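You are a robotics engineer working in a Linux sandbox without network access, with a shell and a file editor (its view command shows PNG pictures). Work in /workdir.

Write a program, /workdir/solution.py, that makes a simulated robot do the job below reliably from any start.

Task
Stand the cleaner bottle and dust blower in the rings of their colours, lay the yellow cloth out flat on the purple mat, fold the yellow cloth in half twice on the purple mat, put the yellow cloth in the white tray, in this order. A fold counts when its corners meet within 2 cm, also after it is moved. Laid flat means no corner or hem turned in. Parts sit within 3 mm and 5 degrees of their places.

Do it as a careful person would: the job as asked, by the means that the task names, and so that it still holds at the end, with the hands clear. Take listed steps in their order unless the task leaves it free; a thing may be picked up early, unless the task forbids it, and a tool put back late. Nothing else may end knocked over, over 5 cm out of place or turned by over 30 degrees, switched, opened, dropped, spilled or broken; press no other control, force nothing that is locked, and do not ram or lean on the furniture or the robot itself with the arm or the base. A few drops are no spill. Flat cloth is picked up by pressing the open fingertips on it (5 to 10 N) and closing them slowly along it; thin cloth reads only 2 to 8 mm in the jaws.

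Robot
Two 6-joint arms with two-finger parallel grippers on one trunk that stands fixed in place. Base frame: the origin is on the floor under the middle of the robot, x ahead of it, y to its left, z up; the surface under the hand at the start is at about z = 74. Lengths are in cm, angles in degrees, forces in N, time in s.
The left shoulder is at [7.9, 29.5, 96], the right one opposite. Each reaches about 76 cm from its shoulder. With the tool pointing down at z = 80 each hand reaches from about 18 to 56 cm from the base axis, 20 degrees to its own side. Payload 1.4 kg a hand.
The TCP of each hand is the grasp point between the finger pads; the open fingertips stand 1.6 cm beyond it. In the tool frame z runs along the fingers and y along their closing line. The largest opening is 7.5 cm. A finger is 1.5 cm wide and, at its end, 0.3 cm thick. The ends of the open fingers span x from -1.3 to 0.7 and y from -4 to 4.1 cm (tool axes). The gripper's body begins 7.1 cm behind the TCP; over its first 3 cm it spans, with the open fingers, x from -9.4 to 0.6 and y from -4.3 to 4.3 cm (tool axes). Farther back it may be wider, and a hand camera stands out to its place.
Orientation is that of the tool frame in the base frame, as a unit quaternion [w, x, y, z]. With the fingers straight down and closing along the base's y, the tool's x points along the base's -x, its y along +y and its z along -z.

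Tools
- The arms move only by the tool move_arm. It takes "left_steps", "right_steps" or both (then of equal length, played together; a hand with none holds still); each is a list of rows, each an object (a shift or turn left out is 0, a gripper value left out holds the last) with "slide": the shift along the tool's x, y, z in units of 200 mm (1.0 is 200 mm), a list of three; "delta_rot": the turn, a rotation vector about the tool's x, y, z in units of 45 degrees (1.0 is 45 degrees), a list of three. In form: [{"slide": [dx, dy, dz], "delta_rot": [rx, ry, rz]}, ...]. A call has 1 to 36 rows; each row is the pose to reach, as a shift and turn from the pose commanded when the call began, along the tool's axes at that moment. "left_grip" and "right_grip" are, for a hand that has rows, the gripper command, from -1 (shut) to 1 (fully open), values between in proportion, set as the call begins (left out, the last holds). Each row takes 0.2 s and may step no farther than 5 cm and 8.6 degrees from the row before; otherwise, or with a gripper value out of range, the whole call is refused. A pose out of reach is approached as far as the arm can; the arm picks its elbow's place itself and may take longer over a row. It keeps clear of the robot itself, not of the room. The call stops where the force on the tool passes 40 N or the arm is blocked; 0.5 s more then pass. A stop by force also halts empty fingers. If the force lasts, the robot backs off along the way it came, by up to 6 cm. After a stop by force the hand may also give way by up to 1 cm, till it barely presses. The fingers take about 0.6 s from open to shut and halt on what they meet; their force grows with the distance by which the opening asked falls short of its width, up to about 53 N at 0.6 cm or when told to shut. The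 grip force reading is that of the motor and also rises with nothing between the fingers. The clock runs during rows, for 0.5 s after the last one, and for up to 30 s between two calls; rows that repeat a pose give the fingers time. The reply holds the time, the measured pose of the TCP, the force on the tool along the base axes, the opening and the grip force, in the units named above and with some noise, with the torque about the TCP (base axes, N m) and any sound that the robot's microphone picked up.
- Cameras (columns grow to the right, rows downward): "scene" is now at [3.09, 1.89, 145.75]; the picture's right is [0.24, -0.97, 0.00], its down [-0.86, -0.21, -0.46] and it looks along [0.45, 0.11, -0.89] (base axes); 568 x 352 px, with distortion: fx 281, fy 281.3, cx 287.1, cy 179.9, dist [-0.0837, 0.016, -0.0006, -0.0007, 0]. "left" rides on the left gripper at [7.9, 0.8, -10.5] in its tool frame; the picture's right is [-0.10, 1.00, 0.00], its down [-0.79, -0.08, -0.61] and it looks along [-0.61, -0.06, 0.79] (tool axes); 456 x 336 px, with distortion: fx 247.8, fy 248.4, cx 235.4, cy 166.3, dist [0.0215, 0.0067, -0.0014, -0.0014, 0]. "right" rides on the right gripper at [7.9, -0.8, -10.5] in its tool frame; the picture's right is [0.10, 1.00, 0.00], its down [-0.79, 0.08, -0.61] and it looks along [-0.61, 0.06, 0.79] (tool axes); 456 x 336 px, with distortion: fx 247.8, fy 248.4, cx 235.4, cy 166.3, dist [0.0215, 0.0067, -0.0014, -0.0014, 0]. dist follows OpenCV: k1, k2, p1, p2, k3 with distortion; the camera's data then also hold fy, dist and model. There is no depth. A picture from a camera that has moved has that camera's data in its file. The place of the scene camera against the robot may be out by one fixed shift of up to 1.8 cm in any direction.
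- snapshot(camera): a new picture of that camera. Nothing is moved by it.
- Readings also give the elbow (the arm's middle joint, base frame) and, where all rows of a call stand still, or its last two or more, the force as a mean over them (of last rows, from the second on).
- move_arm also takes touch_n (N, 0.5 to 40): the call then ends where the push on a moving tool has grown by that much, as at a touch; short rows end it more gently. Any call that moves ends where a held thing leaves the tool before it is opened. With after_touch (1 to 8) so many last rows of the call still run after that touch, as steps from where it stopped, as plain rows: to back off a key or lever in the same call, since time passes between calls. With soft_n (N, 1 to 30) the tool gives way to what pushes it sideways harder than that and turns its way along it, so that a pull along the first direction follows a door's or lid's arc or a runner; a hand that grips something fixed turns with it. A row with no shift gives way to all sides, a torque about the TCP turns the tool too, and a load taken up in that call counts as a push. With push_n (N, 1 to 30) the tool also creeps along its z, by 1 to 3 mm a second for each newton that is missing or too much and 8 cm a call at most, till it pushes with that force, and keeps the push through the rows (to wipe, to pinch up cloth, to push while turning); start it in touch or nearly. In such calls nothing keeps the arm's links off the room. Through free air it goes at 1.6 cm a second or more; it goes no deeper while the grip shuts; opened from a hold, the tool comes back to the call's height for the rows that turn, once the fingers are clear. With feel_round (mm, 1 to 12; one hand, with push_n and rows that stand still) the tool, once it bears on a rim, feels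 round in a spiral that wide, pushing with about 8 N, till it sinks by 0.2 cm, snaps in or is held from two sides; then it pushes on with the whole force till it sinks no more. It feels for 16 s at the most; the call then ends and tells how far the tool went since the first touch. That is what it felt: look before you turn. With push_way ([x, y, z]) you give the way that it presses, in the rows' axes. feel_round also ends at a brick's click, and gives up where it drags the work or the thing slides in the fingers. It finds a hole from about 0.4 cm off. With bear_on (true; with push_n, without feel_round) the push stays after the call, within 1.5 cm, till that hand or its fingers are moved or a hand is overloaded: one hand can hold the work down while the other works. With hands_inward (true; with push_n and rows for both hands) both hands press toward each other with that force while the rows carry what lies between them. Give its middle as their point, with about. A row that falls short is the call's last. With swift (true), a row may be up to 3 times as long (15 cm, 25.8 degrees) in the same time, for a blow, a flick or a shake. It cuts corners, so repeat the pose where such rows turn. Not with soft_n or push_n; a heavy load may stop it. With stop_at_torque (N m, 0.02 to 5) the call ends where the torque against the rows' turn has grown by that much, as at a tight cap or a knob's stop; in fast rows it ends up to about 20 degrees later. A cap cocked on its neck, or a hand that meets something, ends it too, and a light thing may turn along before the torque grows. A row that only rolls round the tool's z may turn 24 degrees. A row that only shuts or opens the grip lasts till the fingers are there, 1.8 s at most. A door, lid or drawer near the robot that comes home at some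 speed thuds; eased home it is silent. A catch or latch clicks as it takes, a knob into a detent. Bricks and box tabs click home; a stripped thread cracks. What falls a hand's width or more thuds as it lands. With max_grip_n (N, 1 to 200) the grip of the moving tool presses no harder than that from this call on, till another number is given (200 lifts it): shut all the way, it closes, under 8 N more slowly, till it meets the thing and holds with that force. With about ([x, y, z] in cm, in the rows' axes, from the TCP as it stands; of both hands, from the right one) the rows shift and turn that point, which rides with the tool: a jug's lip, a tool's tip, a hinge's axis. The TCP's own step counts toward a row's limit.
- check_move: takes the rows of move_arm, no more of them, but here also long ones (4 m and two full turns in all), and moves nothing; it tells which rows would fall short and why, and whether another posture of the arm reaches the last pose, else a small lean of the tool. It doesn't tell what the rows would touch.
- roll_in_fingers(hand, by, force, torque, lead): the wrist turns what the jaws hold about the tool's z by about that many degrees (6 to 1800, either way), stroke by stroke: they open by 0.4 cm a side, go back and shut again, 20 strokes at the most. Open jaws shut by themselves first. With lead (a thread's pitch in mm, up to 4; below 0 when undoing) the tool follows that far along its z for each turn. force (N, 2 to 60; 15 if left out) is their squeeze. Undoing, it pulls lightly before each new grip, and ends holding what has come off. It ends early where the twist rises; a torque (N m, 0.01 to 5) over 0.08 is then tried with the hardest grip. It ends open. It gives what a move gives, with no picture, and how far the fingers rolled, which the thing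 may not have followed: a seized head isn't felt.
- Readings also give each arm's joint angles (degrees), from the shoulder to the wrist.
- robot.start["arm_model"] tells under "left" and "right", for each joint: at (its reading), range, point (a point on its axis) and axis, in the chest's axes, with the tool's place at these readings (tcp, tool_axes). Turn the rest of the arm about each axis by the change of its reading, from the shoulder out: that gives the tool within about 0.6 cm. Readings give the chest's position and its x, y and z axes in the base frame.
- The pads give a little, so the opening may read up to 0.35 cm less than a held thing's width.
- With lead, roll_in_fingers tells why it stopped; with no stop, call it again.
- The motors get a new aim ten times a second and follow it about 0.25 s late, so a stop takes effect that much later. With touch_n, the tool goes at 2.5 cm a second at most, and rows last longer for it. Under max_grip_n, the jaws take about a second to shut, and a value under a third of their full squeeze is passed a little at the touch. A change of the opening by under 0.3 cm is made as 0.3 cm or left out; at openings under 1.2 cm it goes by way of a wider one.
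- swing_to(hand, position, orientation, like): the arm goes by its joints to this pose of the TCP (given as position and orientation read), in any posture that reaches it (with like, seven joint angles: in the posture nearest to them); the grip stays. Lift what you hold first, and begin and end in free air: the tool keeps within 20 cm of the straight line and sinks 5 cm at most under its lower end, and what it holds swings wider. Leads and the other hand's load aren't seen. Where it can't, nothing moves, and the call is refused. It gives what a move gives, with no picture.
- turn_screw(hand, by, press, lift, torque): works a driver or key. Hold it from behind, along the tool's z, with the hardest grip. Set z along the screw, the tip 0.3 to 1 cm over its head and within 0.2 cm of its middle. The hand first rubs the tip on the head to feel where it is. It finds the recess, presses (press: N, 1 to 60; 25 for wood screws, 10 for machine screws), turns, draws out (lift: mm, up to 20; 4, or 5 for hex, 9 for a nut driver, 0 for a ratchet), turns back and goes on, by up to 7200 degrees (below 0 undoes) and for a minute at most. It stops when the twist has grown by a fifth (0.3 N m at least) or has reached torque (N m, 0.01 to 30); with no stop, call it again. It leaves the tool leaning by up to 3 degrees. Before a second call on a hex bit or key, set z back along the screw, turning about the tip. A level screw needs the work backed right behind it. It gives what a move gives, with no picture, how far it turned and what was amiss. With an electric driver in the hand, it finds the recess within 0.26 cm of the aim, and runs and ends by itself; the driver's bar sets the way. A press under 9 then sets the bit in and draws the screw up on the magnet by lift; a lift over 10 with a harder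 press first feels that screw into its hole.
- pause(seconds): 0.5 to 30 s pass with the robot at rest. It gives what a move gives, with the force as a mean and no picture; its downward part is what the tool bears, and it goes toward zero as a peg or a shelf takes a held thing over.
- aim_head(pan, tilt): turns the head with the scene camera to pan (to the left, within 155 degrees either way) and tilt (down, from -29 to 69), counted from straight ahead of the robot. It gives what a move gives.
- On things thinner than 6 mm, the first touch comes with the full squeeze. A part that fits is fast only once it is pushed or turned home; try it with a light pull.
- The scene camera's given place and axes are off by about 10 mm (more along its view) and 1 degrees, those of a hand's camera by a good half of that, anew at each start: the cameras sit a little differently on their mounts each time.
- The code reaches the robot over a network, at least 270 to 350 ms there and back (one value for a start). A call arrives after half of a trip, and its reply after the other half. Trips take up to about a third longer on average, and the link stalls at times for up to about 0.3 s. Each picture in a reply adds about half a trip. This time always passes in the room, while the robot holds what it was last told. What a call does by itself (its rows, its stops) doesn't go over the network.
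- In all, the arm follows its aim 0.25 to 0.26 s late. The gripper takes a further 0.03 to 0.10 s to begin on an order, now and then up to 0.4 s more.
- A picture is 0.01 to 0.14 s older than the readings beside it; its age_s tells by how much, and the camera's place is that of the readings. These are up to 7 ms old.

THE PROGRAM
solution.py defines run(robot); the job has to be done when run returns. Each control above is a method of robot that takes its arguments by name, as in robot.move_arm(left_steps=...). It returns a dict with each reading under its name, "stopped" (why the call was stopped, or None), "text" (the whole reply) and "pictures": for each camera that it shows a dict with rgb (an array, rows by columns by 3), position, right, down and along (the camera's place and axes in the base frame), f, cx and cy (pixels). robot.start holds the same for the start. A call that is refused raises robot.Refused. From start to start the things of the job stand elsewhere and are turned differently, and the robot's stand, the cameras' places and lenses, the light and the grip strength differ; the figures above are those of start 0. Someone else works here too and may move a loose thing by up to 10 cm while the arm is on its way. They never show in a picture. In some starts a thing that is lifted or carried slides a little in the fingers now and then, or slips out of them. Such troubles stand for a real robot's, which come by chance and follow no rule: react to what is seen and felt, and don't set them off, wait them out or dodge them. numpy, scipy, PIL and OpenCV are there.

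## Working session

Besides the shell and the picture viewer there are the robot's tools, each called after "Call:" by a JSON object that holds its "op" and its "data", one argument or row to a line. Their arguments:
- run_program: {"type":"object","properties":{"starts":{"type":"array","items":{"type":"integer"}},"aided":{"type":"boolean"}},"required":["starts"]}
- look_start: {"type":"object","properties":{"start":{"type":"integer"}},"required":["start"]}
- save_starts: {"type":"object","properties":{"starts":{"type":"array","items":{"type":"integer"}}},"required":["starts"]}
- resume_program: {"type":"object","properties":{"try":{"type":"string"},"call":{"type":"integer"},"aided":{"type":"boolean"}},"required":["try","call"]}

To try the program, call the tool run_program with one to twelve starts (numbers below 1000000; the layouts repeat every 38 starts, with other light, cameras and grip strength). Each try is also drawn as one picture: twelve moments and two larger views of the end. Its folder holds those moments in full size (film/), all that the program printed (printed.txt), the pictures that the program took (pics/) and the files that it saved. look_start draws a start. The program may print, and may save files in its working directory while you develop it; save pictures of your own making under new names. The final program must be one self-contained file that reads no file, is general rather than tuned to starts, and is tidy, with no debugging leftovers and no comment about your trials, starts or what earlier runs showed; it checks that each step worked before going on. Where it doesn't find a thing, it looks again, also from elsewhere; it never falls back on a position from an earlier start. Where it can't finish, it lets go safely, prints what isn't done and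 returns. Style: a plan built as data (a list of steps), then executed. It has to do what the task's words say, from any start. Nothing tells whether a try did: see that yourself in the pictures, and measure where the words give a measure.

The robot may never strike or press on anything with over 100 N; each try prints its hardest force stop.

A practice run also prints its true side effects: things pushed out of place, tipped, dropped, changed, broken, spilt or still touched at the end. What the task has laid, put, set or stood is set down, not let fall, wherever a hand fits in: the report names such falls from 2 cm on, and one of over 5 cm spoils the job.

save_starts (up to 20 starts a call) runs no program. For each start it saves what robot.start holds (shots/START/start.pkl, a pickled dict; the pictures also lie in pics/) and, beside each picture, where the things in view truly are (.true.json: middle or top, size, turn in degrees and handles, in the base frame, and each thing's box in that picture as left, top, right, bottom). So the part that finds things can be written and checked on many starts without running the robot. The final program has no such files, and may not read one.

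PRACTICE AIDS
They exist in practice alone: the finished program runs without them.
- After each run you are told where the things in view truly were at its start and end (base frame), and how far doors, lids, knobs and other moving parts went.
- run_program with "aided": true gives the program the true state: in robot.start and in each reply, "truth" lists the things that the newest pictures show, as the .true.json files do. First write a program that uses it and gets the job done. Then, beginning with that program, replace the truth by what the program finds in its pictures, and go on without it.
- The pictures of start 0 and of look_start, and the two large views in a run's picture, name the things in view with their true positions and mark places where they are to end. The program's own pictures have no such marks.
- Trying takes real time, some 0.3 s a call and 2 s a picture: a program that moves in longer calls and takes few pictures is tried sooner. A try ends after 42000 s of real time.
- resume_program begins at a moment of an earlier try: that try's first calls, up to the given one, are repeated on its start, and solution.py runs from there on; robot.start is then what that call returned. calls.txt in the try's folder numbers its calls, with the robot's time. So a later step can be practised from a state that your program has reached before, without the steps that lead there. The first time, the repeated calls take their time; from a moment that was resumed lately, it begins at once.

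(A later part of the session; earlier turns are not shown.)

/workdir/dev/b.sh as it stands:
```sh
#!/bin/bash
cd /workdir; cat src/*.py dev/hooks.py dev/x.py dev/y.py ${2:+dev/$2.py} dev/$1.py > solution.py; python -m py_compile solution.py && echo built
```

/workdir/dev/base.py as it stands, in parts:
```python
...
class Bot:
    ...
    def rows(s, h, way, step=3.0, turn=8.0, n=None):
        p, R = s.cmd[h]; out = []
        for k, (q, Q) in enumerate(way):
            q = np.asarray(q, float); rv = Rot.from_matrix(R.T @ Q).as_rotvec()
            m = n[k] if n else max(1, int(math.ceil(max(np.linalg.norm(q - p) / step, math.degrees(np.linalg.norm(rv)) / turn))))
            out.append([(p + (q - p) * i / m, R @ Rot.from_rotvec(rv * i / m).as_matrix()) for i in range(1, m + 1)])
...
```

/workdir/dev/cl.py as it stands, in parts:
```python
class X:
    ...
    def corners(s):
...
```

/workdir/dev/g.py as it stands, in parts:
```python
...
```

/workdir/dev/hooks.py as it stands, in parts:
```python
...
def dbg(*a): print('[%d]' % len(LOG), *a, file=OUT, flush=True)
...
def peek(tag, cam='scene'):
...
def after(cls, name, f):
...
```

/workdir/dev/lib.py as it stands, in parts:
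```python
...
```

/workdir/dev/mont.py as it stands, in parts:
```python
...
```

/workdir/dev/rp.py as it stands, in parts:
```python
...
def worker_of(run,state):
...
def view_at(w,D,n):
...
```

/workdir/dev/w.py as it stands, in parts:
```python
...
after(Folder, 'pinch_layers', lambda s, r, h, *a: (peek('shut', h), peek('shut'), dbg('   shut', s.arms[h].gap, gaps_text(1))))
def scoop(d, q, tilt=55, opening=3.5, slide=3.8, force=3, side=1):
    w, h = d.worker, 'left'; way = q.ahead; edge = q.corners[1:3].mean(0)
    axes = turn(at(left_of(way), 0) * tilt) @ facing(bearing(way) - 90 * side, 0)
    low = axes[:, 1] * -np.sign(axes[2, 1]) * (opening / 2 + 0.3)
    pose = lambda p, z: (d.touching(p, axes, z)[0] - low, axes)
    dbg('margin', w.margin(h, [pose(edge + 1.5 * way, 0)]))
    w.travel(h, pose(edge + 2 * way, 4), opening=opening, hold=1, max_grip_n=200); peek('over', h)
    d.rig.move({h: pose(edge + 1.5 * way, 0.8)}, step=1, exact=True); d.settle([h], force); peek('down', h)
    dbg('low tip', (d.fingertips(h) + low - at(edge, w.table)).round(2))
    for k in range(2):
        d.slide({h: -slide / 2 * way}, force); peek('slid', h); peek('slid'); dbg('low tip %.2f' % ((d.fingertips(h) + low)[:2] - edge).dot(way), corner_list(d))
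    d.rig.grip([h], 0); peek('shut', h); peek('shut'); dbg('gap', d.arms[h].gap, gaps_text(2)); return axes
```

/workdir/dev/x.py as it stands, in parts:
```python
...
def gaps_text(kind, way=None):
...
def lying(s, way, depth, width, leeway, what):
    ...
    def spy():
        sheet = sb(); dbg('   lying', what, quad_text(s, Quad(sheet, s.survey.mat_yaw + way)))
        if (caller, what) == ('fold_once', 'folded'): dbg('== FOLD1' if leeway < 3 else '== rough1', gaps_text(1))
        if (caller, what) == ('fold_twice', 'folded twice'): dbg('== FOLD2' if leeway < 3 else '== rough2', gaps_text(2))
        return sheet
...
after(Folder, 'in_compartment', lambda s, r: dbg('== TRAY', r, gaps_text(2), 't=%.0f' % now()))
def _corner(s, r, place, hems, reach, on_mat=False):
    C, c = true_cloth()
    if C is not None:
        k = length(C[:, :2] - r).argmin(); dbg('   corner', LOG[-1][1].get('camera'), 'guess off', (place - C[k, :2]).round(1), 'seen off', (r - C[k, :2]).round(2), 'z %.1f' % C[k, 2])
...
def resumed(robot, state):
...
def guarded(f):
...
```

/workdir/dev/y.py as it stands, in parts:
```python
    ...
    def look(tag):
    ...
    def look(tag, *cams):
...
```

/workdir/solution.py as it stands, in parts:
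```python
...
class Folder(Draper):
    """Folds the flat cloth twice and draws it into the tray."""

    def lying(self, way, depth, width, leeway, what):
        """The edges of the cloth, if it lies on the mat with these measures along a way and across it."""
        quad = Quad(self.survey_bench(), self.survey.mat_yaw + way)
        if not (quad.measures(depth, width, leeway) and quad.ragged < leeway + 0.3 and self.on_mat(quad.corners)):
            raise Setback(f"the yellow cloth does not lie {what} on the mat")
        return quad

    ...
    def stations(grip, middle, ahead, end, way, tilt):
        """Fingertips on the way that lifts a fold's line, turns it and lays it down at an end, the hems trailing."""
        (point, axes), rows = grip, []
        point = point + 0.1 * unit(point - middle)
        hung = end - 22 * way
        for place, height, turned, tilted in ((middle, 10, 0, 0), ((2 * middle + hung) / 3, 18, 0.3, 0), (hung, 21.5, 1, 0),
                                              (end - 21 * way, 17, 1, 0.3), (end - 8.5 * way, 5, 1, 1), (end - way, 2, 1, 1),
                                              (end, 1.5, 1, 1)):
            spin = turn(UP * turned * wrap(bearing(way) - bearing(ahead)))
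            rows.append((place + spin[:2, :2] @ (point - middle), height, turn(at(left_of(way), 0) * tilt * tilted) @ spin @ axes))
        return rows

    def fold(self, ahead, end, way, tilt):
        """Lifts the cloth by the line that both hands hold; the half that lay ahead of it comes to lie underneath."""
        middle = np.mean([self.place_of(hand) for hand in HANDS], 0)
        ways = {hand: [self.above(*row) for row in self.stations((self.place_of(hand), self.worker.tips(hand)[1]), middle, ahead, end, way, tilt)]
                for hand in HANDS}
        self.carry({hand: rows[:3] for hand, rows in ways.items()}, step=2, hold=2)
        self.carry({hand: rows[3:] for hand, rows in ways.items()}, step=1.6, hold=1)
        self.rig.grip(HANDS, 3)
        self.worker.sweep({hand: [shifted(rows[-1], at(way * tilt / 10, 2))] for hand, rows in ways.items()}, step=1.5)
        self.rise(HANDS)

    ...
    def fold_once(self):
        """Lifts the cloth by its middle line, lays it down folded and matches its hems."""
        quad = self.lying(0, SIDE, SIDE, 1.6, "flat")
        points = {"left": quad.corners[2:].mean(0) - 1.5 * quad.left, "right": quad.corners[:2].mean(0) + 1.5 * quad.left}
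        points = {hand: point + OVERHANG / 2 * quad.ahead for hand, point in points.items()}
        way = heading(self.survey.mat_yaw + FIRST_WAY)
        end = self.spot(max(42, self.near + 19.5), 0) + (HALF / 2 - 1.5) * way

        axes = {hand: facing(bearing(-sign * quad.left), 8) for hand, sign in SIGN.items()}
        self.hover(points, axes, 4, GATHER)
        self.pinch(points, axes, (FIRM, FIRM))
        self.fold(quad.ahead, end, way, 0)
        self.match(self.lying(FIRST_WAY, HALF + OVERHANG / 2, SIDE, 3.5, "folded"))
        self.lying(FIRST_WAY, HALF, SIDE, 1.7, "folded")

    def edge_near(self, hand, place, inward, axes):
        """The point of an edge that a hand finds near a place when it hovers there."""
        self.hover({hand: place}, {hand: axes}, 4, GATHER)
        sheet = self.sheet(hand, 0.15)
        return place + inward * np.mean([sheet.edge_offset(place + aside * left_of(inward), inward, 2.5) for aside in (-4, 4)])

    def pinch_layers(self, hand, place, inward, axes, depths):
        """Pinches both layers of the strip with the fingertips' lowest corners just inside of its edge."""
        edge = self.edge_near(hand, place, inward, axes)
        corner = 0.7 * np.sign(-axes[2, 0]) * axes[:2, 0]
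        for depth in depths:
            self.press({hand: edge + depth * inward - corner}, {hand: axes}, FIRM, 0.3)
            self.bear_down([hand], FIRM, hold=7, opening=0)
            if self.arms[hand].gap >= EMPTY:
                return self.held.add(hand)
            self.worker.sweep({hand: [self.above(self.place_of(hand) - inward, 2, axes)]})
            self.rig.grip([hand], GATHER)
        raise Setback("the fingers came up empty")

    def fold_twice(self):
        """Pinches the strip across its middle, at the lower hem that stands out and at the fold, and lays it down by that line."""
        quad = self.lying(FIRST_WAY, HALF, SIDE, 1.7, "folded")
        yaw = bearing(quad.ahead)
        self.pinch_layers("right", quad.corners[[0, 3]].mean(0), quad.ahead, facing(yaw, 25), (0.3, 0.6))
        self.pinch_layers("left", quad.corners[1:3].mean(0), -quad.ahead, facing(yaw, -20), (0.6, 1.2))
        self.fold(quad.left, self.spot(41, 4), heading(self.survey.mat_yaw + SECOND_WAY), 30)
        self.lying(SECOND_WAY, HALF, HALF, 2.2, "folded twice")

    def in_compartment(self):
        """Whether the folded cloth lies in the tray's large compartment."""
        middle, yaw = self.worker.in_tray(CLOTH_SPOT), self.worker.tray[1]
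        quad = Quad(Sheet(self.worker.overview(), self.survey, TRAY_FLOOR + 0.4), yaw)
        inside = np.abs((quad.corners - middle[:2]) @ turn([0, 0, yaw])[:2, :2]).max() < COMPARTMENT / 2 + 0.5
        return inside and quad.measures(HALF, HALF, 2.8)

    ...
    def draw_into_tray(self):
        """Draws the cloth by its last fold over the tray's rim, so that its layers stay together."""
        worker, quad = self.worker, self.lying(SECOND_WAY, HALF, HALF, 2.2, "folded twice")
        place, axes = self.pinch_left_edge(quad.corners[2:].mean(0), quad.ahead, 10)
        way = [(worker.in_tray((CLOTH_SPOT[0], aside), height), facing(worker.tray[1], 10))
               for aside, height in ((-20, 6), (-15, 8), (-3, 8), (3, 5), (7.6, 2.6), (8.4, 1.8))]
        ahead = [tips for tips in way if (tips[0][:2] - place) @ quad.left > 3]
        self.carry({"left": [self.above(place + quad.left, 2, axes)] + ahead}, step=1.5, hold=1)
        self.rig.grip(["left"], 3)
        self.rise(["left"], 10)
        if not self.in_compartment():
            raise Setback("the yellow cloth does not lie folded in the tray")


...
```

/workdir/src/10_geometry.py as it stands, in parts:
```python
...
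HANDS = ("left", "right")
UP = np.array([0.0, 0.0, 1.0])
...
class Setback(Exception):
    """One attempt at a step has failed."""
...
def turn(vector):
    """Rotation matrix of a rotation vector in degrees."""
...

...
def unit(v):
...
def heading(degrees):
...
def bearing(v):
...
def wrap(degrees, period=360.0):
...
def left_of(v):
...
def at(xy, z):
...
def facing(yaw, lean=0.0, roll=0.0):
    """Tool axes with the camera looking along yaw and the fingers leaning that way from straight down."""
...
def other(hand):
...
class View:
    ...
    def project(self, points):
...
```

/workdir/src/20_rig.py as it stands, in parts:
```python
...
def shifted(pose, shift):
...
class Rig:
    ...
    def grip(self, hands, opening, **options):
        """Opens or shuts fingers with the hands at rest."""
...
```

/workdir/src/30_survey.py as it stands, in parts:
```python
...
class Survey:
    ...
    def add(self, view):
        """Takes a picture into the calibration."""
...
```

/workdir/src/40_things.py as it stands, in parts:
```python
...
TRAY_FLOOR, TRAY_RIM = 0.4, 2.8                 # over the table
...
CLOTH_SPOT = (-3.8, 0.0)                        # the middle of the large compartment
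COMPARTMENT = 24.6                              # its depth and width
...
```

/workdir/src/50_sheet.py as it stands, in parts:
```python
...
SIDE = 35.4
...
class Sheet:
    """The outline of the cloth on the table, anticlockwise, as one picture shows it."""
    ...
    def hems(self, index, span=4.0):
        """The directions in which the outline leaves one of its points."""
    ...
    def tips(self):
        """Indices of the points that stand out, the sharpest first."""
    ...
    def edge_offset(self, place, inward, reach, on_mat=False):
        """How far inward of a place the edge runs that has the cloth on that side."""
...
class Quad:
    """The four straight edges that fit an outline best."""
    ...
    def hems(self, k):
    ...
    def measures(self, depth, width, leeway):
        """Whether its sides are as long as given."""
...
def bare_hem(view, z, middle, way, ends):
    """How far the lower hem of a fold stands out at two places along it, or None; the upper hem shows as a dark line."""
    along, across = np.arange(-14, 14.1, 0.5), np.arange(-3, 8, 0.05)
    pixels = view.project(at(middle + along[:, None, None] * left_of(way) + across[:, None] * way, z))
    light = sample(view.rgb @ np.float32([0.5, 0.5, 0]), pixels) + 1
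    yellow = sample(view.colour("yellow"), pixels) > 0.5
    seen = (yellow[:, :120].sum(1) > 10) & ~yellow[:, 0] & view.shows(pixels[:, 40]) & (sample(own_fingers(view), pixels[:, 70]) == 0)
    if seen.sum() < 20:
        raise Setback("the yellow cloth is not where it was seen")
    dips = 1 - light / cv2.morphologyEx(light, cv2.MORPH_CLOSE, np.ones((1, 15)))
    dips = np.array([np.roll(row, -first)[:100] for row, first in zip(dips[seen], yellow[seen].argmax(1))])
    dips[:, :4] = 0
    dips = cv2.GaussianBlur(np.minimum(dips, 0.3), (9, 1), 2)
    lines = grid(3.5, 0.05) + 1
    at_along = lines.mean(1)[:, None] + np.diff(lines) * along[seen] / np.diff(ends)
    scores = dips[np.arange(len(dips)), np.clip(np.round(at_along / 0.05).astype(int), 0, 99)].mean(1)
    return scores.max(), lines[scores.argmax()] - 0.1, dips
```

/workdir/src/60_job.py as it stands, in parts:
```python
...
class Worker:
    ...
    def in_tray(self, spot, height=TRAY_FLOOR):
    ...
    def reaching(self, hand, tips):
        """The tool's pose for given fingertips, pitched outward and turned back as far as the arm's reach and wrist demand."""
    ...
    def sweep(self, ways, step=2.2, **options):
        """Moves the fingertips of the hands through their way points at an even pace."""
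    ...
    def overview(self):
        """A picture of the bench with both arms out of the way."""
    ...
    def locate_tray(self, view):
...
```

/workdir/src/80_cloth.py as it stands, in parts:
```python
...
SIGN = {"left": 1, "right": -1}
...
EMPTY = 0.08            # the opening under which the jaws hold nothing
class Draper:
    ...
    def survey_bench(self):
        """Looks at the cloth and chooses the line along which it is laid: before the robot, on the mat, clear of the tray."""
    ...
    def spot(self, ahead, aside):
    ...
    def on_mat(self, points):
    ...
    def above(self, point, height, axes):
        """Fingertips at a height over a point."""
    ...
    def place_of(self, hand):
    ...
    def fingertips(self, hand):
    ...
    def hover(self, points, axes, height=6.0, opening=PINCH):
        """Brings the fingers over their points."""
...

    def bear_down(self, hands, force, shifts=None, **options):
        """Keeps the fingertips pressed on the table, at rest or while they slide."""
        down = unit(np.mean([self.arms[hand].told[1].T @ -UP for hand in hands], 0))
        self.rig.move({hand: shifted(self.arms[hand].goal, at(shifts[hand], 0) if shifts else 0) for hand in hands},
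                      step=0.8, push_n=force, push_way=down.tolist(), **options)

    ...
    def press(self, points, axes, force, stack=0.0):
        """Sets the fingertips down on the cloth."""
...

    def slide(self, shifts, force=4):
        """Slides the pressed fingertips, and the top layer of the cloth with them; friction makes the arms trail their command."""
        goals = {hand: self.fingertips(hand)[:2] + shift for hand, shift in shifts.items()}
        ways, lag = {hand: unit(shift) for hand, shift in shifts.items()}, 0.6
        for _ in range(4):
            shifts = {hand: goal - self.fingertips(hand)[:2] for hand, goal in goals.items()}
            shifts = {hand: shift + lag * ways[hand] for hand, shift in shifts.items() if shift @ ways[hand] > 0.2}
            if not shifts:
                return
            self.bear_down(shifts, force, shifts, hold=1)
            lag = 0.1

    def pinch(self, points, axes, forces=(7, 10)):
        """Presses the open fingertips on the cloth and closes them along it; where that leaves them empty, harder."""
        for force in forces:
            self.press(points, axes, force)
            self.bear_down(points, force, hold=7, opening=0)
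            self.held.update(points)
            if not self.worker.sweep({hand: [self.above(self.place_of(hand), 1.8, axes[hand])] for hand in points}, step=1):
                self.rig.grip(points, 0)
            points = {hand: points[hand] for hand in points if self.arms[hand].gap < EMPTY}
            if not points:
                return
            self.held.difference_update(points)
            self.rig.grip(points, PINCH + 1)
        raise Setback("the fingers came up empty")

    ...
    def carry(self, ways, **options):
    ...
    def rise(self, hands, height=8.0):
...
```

View /workdir/view/a.png

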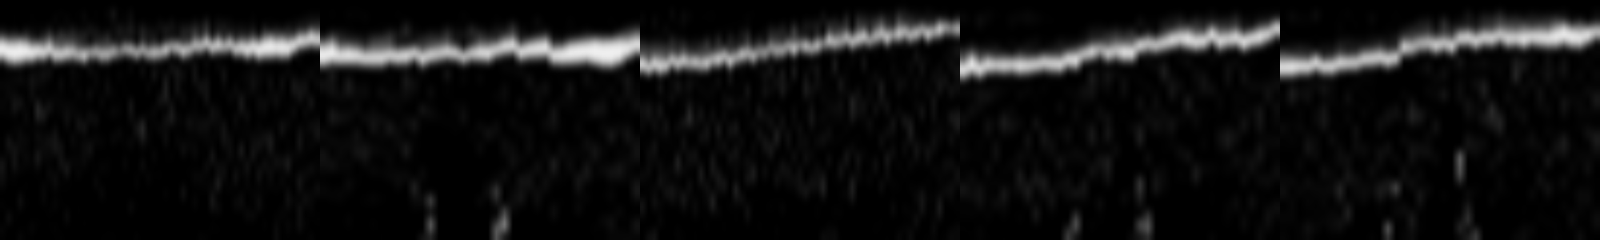

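```bash
cd /workdir && python - <<'E'
s=open('src/50_sheet.py').read()
s=s.replace("""    return scores.max(), lines[scores.argmax()] - 0.1, dips
""","""    return lines[scores.argmax()] - 0.2 if scores.max() > 0.06 else None
""")
open('src/50_sheet.py','w').write(s)
E
cat > src/85_fold.py <<'E'


HALF = 17.7                 # the width of a folded half
BARE = 0.6                  # how far the lower hem is to stand out, so that a pinch takes both layers
FIRST_WAY = 45              # the first fold is laid askew, so that both arms get at the line of the second
SECOND_WAY = 145            # the way in which the second fold is laid
GATHER = 4.5                # the opening from which a fold's line is pinched up
FIRM = 10                   # the push that keeps both fingertips from slipping on the cloth
SCOOP = 2.8                 # the opening that takes all layers between the fingers


class Folder(Draper):
    """Folds the flat cloth twice and draws it into the tray."""

    def lying(self, way, depth, width, leeway, what):
        """The edges of the cloth, if it lies on the mat with these measures along a way and across it."""
        quad = Quad(self.survey_bench(), self.survey.mat_yaw + way)
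        inner = quad.corners + 0.4 * leeway * unit(quad.middle - quad.corners)
        if not (quad.measures(depth, width, leeway) and quad.ragged < leeway + 0.3 and self.on_mat(inner)):
            raise Setback(f"the yellow cloth does not lie {what} on the mat")
        return quad

    @staticmethod
    def stations(grip, middle, ahead, end, way, tilt):
        """Fingertips on the way that lifts a fold's line, turns it and lays it down at an end, the hems trailing."""
        (point, axes), rows = grip, []
        point = point + 0.1 * unit(point - middle)
        hung = end - 22 * way
        for place, height, turned, tilted in ((middle, 10, 0, 0), ((2 * middle + hung) / 3, 18, 0.3, 0), (hung, 21.5, 1, 0),
                                              (end - 21 * way, 17, 1, 0.3), (end - 8.5 * way, 5, 1, 1), (end - way, 2, 1, 1),
                                              (end, 1.5, 1, 1)):
            spin = turn(UP * turned * wrap(bearing(way) - bearing(ahead)))
            rows.append((place + spin[:2, :2] @ (point - middle), height, turn(at(left_of(way), 0) * tilt * tilted) @ spin @ axes))
        return rows

    def fold(self, ahead, end, way, tilt):
        """Lifts the cloth by the line that both hands hold; the half that lay ahead of it comes to lie underneath."""
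        middle = np.mean([self.place_of(hand) for hand in HANDS], 0)
        ways = {hand: [self.above(*row) for row in self.stations((self.place_of(hand), self.worker.tips(hand)[1]), middle, ahead, end, way, tilt)]
                for hand in HANDS}
        self.carry({hand: rows[:3] for hand, rows in ways.items()}, step=2, hold=2)
        self.carry({hand: rows[3:] for hand, rows in ways.items()}, step=1.6, hold=1)
        self.rig.grip(HANDS, 3)
        self.worker.sweep({hand: [shifted(rows[-1], at(way * tilt / 10, 2))] for hand, rows in ways.items()}, step=1.5)
        self.rise(HANDS)

    def hem_misses(self, quad, aside):
        """How far the upper half is to go toward the fold, at a distance right and left of its middle."""
        middle = quad.corners[[0, 3]].mean(0)
        self.hover({"right": middle}, {"right": facing(bearing(quad.ahead), 25)}, 5)
        bare = bare_hem(self.survey.look("right"), self.worker.table + 0.2, middle, quad.ahead, (-aside, aside))
        if bare is None:
            bare = np.minimum(2 * (HALF - 0.2 - quad.sides[[0, 2]]), -0.1)
        return dict(zip(("right", "left"), BARE - bare))

    def match_hems(self):
        """Slides the upper half of the first fold till the lower hem stands out evenly and by very little."""
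        aside = SIDE / 2 - 5
        for attempt in range(6):
            quad = self.lying(FIRST_WAY, HALF + 0.5, SIDE + 0.5, 3.5, "folded")
            misses = self.hem_misses(quad, aside)
            slack = 1 + attempt / 6
            if abs(misses["left"] + misses["right"]) < 0.3 * slack and abs(misses["left"] - misses["right"]) < 0.5 * slack:
                return
            hem, fold = quad.corners[[0, 3]].mean(0), quad.corners[1:3].mean(0)
            depth = (fold - hem) @ quad.ahead - 4 if max(misses.values(), key=abs) > 0 else 6
            points = {hand: hem + depth * quad.ahead + sign * aside * quad.left for hand, sign in SIGN.items()}
            axes = {hand: self.worker.reaching(hand, self.above(points[hand] + 3 * quad.ahead, 0, facing(bearing(-quad.left), 8)))[1]
                    for hand in HANDS}
            self.hover(points, axes, 3.5, opening=0)
            self.press(points, axes, 4, 0.3)
            self.slide({hand: (miss + 0.25 * np.sign(miss)) * quad.ahead for hand, miss in misses.items() if abs(miss) > 0.12})
            self.rise(HANDS, 5)
        raise Setback("the hems of the yellow cloth do not meet")

    def fold_once(self):
        """Lifts the cloth by its middle line, lays it down folded and matches its hems."""
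        quad = self.lying(0, SIDE, SIDE, 1.6, "flat")
        points = {"left": quad.corners[2:].mean(0) - 1.5 * quad.left, "right": quad.corners[:2].mean(0) + 1.5 * quad.left}
        axes = {hand: facing(bearing(-sign * quad.left), 8) for hand, sign in SIGN.items()}
        self.hover(points, axes, 4, GATHER)
        self.pinch(points, axes, (FIRM, FIRM))
        way = heading(self.survey.mat_yaw + FIRST_WAY)
        self.fold(quad.ahead, self.spot(max(42, self.near + 19.5), 0) + (HALF / 2 - 1.6) * way, way, 0)
        self.match_hems()
        self.lying(FIRST_WAY, HALF, SIDE, 1.7, "folded")

    def edge_near(self, hand, place, inward, axes, opening):
        """The point of an edge that a hand finds near a place when it hovers there."""
        self.hover({hand: place}, {hand: axes}, 4, opening)
        sheet = self.sheet(hand, 0.15)
        return place + inward * np.mean([sheet.edge_offset(place + aside * left_of(inward), inward, 2.5) for aside in (-4, 4)])

    def pinch_layers(self, hand, place, inward, axes, depths):
        """Pinches both layers of the strip with the fingertips' lowest corners just inside of its edge."""
        edge = self.edge_near(hand, place, inward, axes, GATHER)
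        corner = 0.7 * np.sign(-axes[2, 0]) * axes[:2, 0]
        for depth in depths:
            self.press({hand: edge + depth * inward - corner}, {hand: axes}, FIRM, 0.3)
            self.bear_down([hand], FIRM, hold=7, opening=0)
            if self.arms[hand].gap >= EMPTY:
                return self.held.add(hand)
            self.worker.sweep({hand: [self.above(self.place_of(hand) - inward, 2, axes)]})
            self.rig.grip([hand], GATHER)
        raise Setback("the fingers came up empty")

    def fold_twice(self):
        """Pinches the strip across its middle, at the lower hem that stands out and at the fold, and lays it down by that line."""
        quad = self.lying(FIRST_WAY, HALF, SIDE, 1.7, "folded")
        yaw = bearing(quad.ahead)
        self.pinch_layers("right", quad.corners[[0, 3]].mean(0), quad.ahead, facing(yaw, 30), (0.22, 0.42, 0.65))
        self.pinch_layers("left", quad.corners[1:3].mean(0), -quad.ahead, facing(yaw, -20), (0.6, 1.2))
        self.fold(quad.left, self.spot(41, 4), heading(self.survey.mat_yaw + SECOND_WAY), 30)
        self.lying(SECOND_WAY, HALF, HALF, 2.2, "folded twice")

    def in_compartment(self):
        """Whether the folded cloth lies in the tray's large compartment."""
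        middle, yaw = self.worker.in_tray(CLOTH_SPOT), self.worker.tray[1]
        quad = Quad(Sheet(self.worker.overview(), self.survey, TRAY_FLOOR + 0.4), yaw)
        inside = np.abs((quad.corners - middle[:2]) @ turn([0, 0, yaw])[:2, :2]).max() < COMPARTMENT / 2 + 0.5
        return inside and quad.measures(HALF, HALF, 2.8)

    @staticmethod
    def leading(way, tilt):
        """Tool axes for a hand that leads along a way with one finger above the other."""
        return turn(at(heading(way + 90), 0) * tilt) @ facing(way - 90)

    def scoop(self, quad):
        """Slips the lower finger under the last fold and shuts the jaws on all layers."""
        way, axes = quad.ahead, self.leading(bearing(quad.ahead), 57)
        lower = axes[:, 1] * (SCOOP / 2 + 0.3)
        start = quad.corners[1:3].mean(0) + 1.3 * way - lower[:2]
        self.hover({"left": start + way}, {"left": axes}, 5, SCOOP)
        self.press({"left": start}, {"left": axes}, 3, -lower[2])
        self.slide({"left": -4 * way}, 3, step=0.2)
        self.rig.grip(["left"], 0)
        self.held.add("left")

    def draw_into_tray(self):
        """Draws the cloth by its last fold over the tray's rim, so that its layers stay together."""
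        worker, quad = self.worker, self.lying(SECOND_WAY, HALF, HALF, 2.2, "folded twice")
        self.scoop(quad)
        first, last = bearing(quad.ahead), worker.tray[1] + 90
        way = [self.above(self.place_of("left") + 5 * unit(quad.ahead + heading(last)), 3, self.leading(first + wrap(last - first) / 4, 52))]
        way += [(worker.in_tray((CLOTH_SPOT[0], aside), height), self.leading(last + askew, tilt))
                for aside, height, askew, tilt in ((-19, 5, 15, 48), (-12, 5.5, 5, 46), (-2, 4.5, 0, 44), (6.3, 2.4, 0, 38))]
        self.carry({"left": way}, step=1.2, hold=1)
        self.rig.grip(["left"], 2)
        worker.sweep({"left": [shifted(way[-1], at(3.3 * heading(last), 2.8))]}, step=0.8)
        self.rise(["left"])
        if not self.in_compartment():
            raise Setback("the yellow cloth does not lie folded in the tray")
E
python - <<'E'
s=open('/workdir/src/80_cloth.py').read()
s=s.replace('''    def bear_down(self, hands, force, shifts=None, **options):''','''    def bear_down(self, hands, force, shifts=None, step=0.8, **options):''')
s=s.replace('''                      step=0.8, push_n=force,''','''                      step=step, push_n=force,''')
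s=s.replace('''    def slide(self, shifts, force=4):''','''    def slide(self, shifts, force=4, step=0.8):''')
s=s.replace('''            self.bear_down(shifts, force, shifts, hold=1)''','''            self.bear_down(shifts, force, shifts, step, hold=1)''')
open('/workdir/src/80_cloth.py','w').write(s)
s=open('/workdir/dev/x.py').read()
a=s.index('def _corner('); b=s.index('PEEKS = ')
s=s[:a]+s[b:]
s=s.replace("""if (caller, what) == ('fold_once', 'folded'): dbg('== FOLD1' if leeway < 3 else '== rough1', gaps_text(1))""","""if caller in ('fold_once', 'match_hems') and what == 'folded': dbg('== FOLD1' if leeway < 3 else '== rough1', gaps_text(1))""")
s+="""after(Folder, 'hem_misses', lambda s, r, *a: dbg('   misses L %.2f R %.2f' % (r['left'], r['right'])))
after(Folder, 'pinch_layers', lambda s, r, h, *a: dbg('   layers', h, 'gap', s.arms[h].gap))
after(Folder, 'scoop', lambda s, r, q: dbg('   scooped gap', s.arms['left'].gap, 'tips in %.1f' % ((q.corners[1:3].mean(0) - s.fingertips('left')[:2]) @ q.ahead), 'h %.1f' % s.height('left')))
"""
open('/workdir/dev/x.py','w').write(s)
s=open('/workdir/dev/w.py').read()
s=s[:s.index('def scoop(')]+"""after(Folder, 'scoop', lambda s, r, q: (peek('scooped', 'left'), peek('scooped'), dbg('   ', gaps_text(2))))
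"""
open('/workdir/dev/w.py','w').write(s)
E
python - <<'E'
exec(open('/workdir/dev/lib.py').read())
a=Folder.leading(90,57); print(a)
E
cat > dev/e55.py <<'E'
def go(robot):
    w = resumed(robot, '018_start0/stood'); d = Folder(w)
    d.draw_into_tray()
run = guarded(go)
E
dev/b.sh e55 w
```

```text
[[-1.   -0.   -0.  ]
 [ 0.    0.54 -0.84]
 [ 0.   -0.84 -0.54]]
built
```

Call:
{"op": "resume_program", "data": {
  "try": "085_start0",
  "call": 239,
  "aided": true
}}

```text
start 0: the program ran to its end; ended at 523 s after 23 calls; force stops 0; side effects: none; picture: runs/087_start0/film.png
truly, at the start (base frame, cm): blue screen cleaner bottle middle [42.9, 16.1, 81.2], turned -69.0 degrees; red dust blower middle [60.9, 7.5, 80.4], turned 2.0 degrees; yellow cloth middle [43.9, -23.8, 75.8], its own corners [[37.6, -19.3, 74.1], [36.0, -30.8, 74.1], [51.3, -24.1, 74.1], [43.5, -15.6, 74.5]], 25% lying open; purple mat top [54.6, 8.6, 74.0], turned -90.0 degrees; white tray top [36.8, 46.9, 74.4], turned -90.0 degrees; white tray middle [40.6, 46.9, 75.8], turned -90.0 degrees
truly, at the end (base frame, cm): blue screen cleaner bottle middle [53.0, 51.9, 81.6], turned -22.0 degrees; red dust blower middle [53.1, 42.1, 80.8], turned 39.0 degrees; yellow cloth middle [36.3, 49.2, 75.0], its own corners [[28.7, 41.4, 74.5], [28.5, 40.5, 74.8], [27.4, 40.2, 74.9], [28.8, 40.5, 75.6]], 25% lying open; purple mat top [54.6, 8.6, 74.0], turned -90.0 degrees; white tray top [36.8, 46.9, 74.4], turned -90.0 degrees; white tray middle [40.6, 46.9, 75.8], turned -90.0 degrees
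```

```bash
cd /workdir && cat runs/087*/dbg.txt; python dev/g.py 087_start0 x.9 c4
```

```text
[1] -- draw_into_tray () t=482
[2]   <folded_twice> t=482 open 0.26 top 3.1 (48.8 -7.1 0.1) (49.4 -7.6 0.4) (48.7 -8.9 0.6) (49.0 -7.6 1.4) sides [0.8 1.5 1.6 1.4]
[2]    lying folded twice sides [17.4 17.7 18.3 18.6] ragged 0.8 blunt 1.0 mid [47.4 -0.2] yaw 142
[8]    down left [ 0.23 -0.23] h 1.13
[10]    scooped gap 0.37 tips in 4.6 h 1.1
[12]   <scooped> t=501 open 0.25 top 3.6 (48.7 -7.0 0.1) (49.4 -7.5 0.4) (48.7 -8.9 0.5) (49.0 -7.6 1.4) sides [0.9 1.6 1.6 1.5]
[12]     max 1.94 (0.2 0.0 1.4) (-1.1 -0.5 0.5) (0.5 -0.2 0.4) (0.5 0.6 0.1)
[12]    margin left -0.9 at [35.84 53.28 76.4 ]
[15]   <carry> t=512 open 0.23 top 6.0 (27.9 41.5 0.5) (27.7 40.6 0.8) (26.6 40.2 0.9) (28.0 40.6 1.7) sides [1.  1.2 1.7 1.5]
[15]    carried (27.9 41.5 0.5) (27.7 40.6 0.8) (26.6 40.2 0.9) (28.0 40.6 1.7) [0.36, 7.46]
[18]    margin left -0.3 at [35.85 56.58 79.2 ]
[22]   <in_compartment> t=522 open 0.25 top 4.0 (27.9 41.4 0.5) (27.7 40.5 0.8) (26.6 40.2 0.9) (28.0 40.5 1.6) sides [1.  1.1 1.6 1.4]
[22] == TRAY False max 1.81 (0.1 -0.5 1.6) (-0.9 0.5 0.9) (-0.0 -0.2 0.8) (0.8 0.1 0.5) t=522
[22]   !! SETBACK the yellow cloth does not lie folded in the tray draw_into_tray<g<go<run
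[22] TROUBLE the yellow cloth does not lie folded in the tray
[23]   <trouble> t=522 open 0.25 top 4.0 (27.9 41.4 0.5) (27.7 40.5 0.8) (26.6 40.2 0.9) (28.0 40.5 1.6) sides [1.  1.1 1.6 1.4]
[23] == END t=522
```

View /workdir/view/a.png

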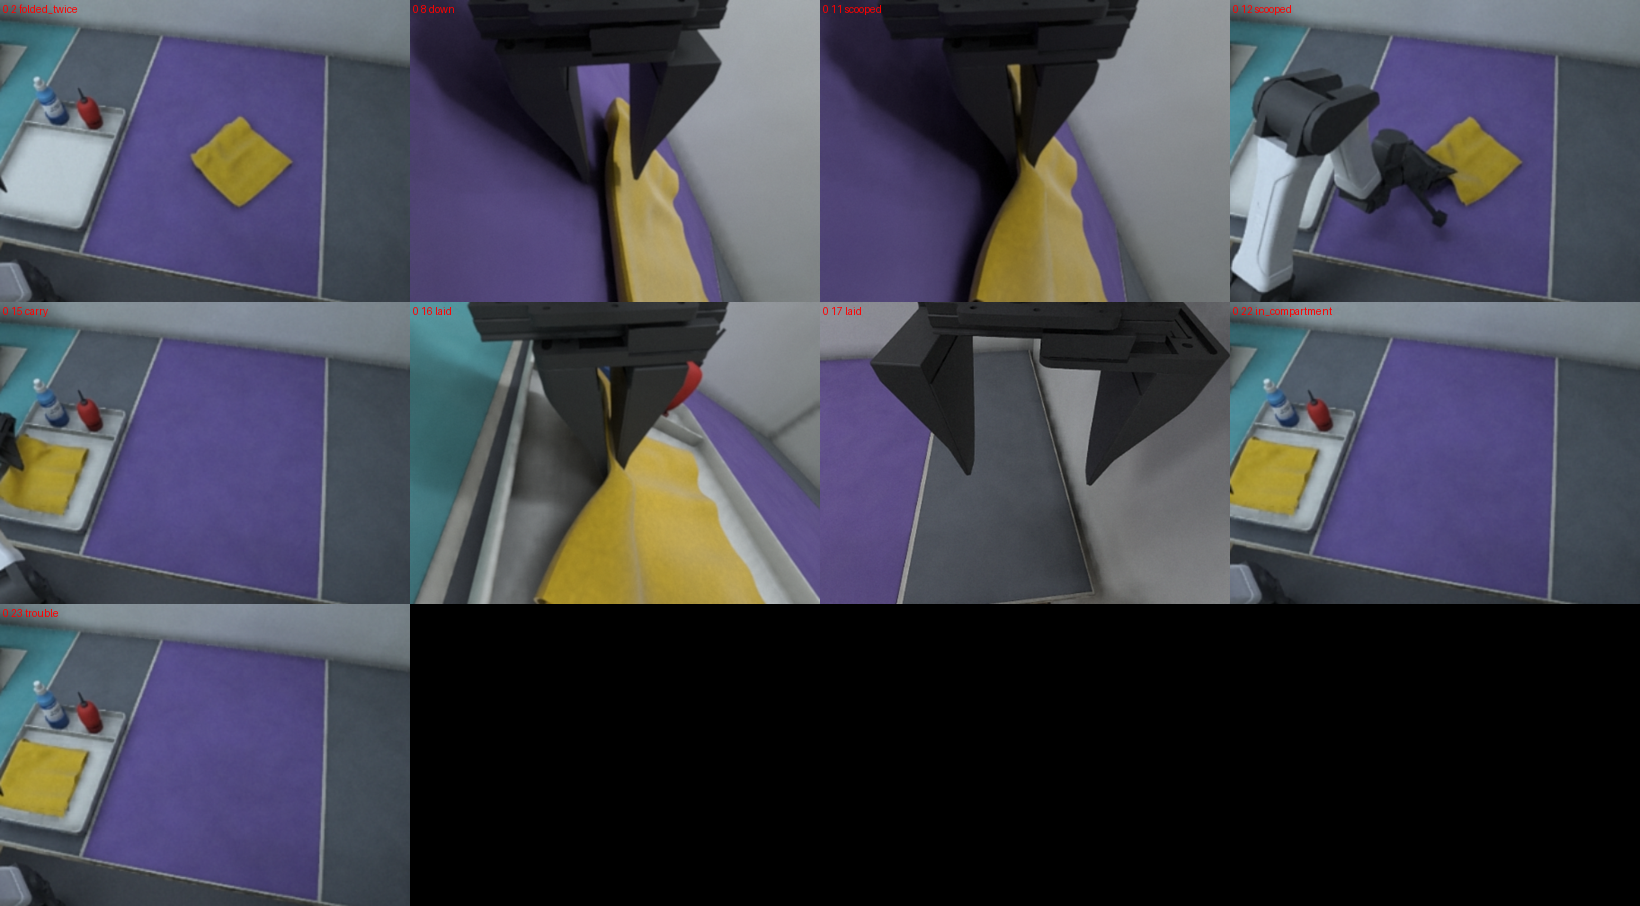

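```bash
cd /workdir && cat > dev/t8.py <<'E'
exec(open('/workdir/dev/rp.py').read())
w,D=worker_of('087_start0','018_start0/stood')
v=view_at(w,D,22); print(w.tray); w.locate_tray(v); print(w.tray, w.survey.mat_middle)
s=Sheet(v,w.survey,.8); q=Quad(s,w.tray[1]); print(q.corners-w.in_tray(CLOTH_SPOT)[:2],q.sides,q.ragged)
im=cv2.resize(v.rgb,None,fx=3,fy=3); 
for p in v.project(at(s.points,w.table+.8)): cv2.circle(im,tuple((p*3+1).astype(int)),1,(255,0,0),-1)
Image.fromarray(im).save('/workdir/view/a.png')
E
python dev/t8.py
```

```text
(array([39.63, 46.97]), np.float64(-1.5974571679988028))
(array([39.63, 46.97]), np.float64(-0.09745716799880277)) [53.5   8.33]
[[-9.35 -6.7 ]
 [ 8.22 -6.65]
 [ 8.77 12.95]
 [-9.22 11.77]] [17.57 19.6  18.03 18.47] 0.9383159928099829
```

View /workdir/view/a.png

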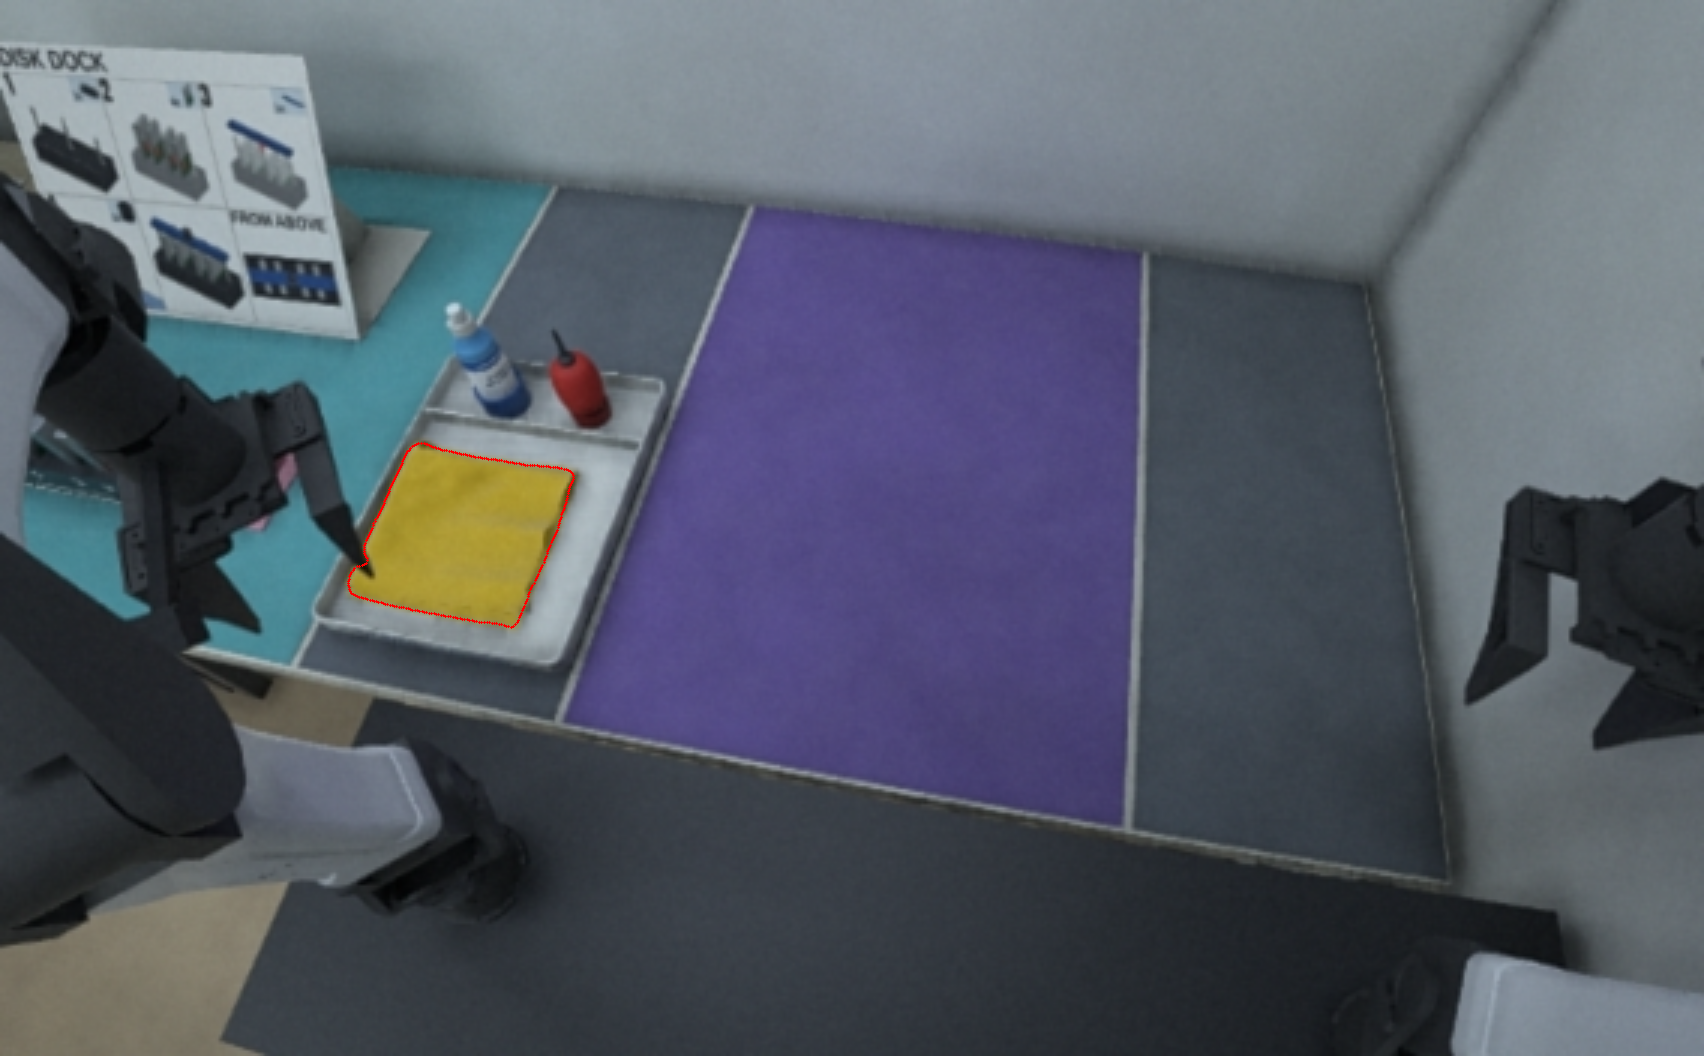

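```bash
cd /workdir && python - <<'E'
s=open('src/85_fold.py').read()
s=s.replace('''        """Slips the lower finger under the last fold and shuts the jaws on all layers."""
        way, axes = quad.ahead, self.leading(bearing(quad.ahead), 57)
        lower = axes[:, 1] * (SCOOP / 2 + 0.3)
        start = quad.corners[1:3].mean(0) + 1.3 * way - lower[:2]
''','''        """Slips the lower finger under the last fold and shuts the jaws on all layers; gives how far in they hold."""
        edge, way, axes = quad.corners[1:3].mean(0), quad.ahead, self.leading(bearing(quad.ahead), 57)
        lower = axes[:, 1] * (SCOOP / 2 + 0.3)
        start = edge + 1.3 * way - lower[:2]
''')
s=s.replace('''{"left": -4 * way}, 3''','''{"left": -3.3 * way}, 3''')
s=s.replace('''        self.held.add("left")

    def draw''','''        self.held.add("left")
        return (edge - self.fingertips("left")[:2]) @ way

    def draw''')
s=s.replace('''        self.scoop(quad)
        first''','''        end = HALF / 2 - self.scoop(quad)
        first''')
s=s.replace("(-2, 4.5, 0, 44), (6.3, 2.4, 0, 38)","(end - 8, 4.5, 0, 44), (end, 2.4, 0, 38)")
open('src/85_fold.py','w').write(s)
E
cat > dev/e56.py <<'E'
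def go(robot):
    w = resumed(robot, '018_start0/stood'); d = Folder(w)
    d.fold_once(); d.fold_twice(); d.draw_into_tray()
run = guarded(go)
E
dev/b.sh e56 w
```

```text
built
```

Call:
{"op": "resume_program", "data": {
  "try": "025_start0",
  "call": 169,
  "aided": true
}}

```text
start 0: the program ran to its end; ended at 576 s after 118 calls; force stops 0; side effects: none; picture: runs/088_start0/film.png
truly, at the start (base frame, cm): blue screen cleaner bottle middle [42.9, 16.1, 81.2], turned -69.0 degrees; red dust blower middle [60.9, 7.5, 80.4], turned 2.0 degrees; yellow cloth middle [43.9, -23.8, 75.8], its own corners [[37.6, -19.3, 74.1], [36.0, -30.8, 74.1], [51.3, -24.1, 74.1], [43.5, -15.6, 74.5]], 25% lying open; purple mat top [54.6, 8.6, 74.0], turned -90.0 degrees; white tray top [36.8, 46.9, 74.4], turned -90.0 degrees; white tray middle [40.6, 46.9, 75.8], turned -90.0 degrees
truly, at the end (base frame, cm): blue screen cleaner bottle middle [53.0, 51.9, 81.6], turned -22.0 degrees; red dust blower middle [53.1, 42.1, 80.8], turned 39.0 degrees; yellow cloth middle [37.0, 46.4, 74.8], its own corners [[29.3, 37.8, 74.6], [29.3, 37.3, 74.8], [28.4, 37.3, 74.9], [29.0, 38.3, 75.6]], 26% lying open; purple mat top [54.6, 8.6, 74.0], turned -90.0 degrees; white tray top [36.8, 46.9, 74.4], turned -90.0 degrees; white tray middle [40.6, 46.9, 75.8], turned -90.0 degrees
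```

```bash
cd /workdir && grep -v "^\[[0-9]*\]   <" runs/088*/dbg.txt; python dev/g.py 088_start0 x.7 c6
```

```text
[1] -- fold_once () t=354
[3]    lying flat sides [35.8 35.3 35.4 36. ] ragged 0.5 blunt 0.4 mid [42.3  0.2] yaw 1
[10]    pinched left [42.1 16.5] yaw -90 lean 8 gap 0.28 right [ 42.5 -16.2] yaw 90 lean 8 gap 0.22
[11]    held left gap 0.28 +[15.6 37.8] -[14.9 37.1] right gap 0.22 +[37.3 15.8] -[37.8 16.3]
[13]    carried (17.1 6.0 7.1) (19.9 6.9 5.4) (44.1 -18.7 5.7) (42.7 -18.8 5.7) [0.28, 0.22]
[15]    carried (23.6 12.8 0.4) (23.3 11.2 0.1) (48.1 -14.6 0.1) (47.1 -14.1 0.8) [0.28, 0.22]
[22]    lying folded sides [17.8 35.4 17.6 36.6] ragged 0.7 blunt 1.1 mid [41.5  0.4] yaw 45
[22] == rough1 max 1.58  L 1.58 (1.3 0.8 0.4) R 1.32 (-0.4 1.1 0.7)
[24]    misses L -0.20 R 0.80
[34]    lying folded sides [17.8 35.5 17.5 36.3] ragged 0.7 blunt 0.9 mid [42.1  0.6] yaw 47
[34] == rough1 max 1.46  L 1.46 (1.2 0.8 0.3) R 1.35 (-0.1 1.0 0.9)
[36]    misses L -0.15 R 0.55
[46]    lying folded sides [18.3 35.9 17.4 35.9] ragged 0.7 blunt 0.8 mid [42.3  0.5] yaw 47
[46] == rough1 max 1.62  L 0.91 (0.8 0.1 0.3) R 1.62 (1.3 0.4 0.9)
[48]    misses L -0.15 R -0.70
[60]    lying folded sides [17.9 35.7 17.5 36. ] ragged 0.6 blunt 0.8 mid [42.2  0.5] yaw 46
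[60] == rough1 max 1.00  L 0.86 (0.8 0.2 0.3) R 1.00 (0.1 0.4 0.9)
[62]    misses L 0.05 R 0.20
[64]    lying folded sides [17.8 35.6 17.6 36. ] ragged 0.6 blunt 0.8 mid [42.2  0.5] yaw 47
[64] == FOLD1 max 1.00  L 0.86 (0.8 0.2 0.3) R 1.00 (0.1 0.4 0.9)
[64] -- fold_twice () t=484
[65]    lying folded sides [17.8 35.7 17.5 36. ] ragged 0.6 blunt 0.8 mid [42.2  0.5] yaw 46
[72]    down right [-0.05  0.09] h 0.16
[73]    layers right gap 0.29
[75]    shut 0.29 max 0.99  L 0.73 (0.6 0.4 0.2) R 0.99 (0.2 0.4 0.9)
[82]    down left [ 0.1  -0.19] h 0.35
[83]    layers left gap 0.22
[85]    shut 0.22 max 1.10  L 0.97 (0.8 0.5 0.3) R 1.10 (0.6 0.3 0.9)
[86]    held left gap 0.22 +[22.1 22.2] -[22.5 21.9] right gap 0.28 +[16.3 15.8] -[16.3 16. ]
[88]    carried (51.9 -10.4 5.3) (55.1 -11.3 4.9) (54.6 -12.7 4.7) (55.6 -12.2 5.3) [0.22, 0.28]
[90]    carried (48.9 -7.0 0.1) (49.5 -7.4 0.4) (49.1 -8.6 0.3) (49.1 -7.8 1.3) [0.22, 0.28]
[97]    lying folded twice sides [17.  17.5 18.4 18.5] ragged 0.7 blunt 1.0 mid [47.6 -0.1] yaw 143
[97] == FOLD2 max 1.62 (-0.1 -0.0 1.3) (0.4 -0.2 0.3) (-0.8 -0.4 0.3) (0.5 0.6 0.1)
[97] -- draw_into_tray () t=538
[98]    lying folded twice sides [17.  17.4 18.4 18.5] ragged 0.7 blunt 1.0 mid [47.6 -0.1] yaw 143
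[104]    down left [ 0.1  -0.06] h 1.13
[106]    scooped gap 0.32 tips in 3.7 h 1.1
[108]     max 1.62 (-0.1 0.1 1.3) (0.4 -0.3 0.4) (-0.8 -0.5 0.3) (0.4 0.6 0.1)
[108]    margin left -0.9 at [35.8  27.98 79.  ]
[111]    carried (28.5 37.8 0.6) (28.5 37.3 0.8) (27.6 37.3 0.9) (28.2 38.4 1.6) [0.32, 7.5]
[114]    margin left -0.5 at [35.84 53.8  77.8 ]
[118] == TRAY True max 1.36 (0.5 0.4 1.6) (-0.7 0.3 0.9) (-0.1 -0.5 0.8) (0.3 -0.2 0.6) t=576
[118] == END t=576
```

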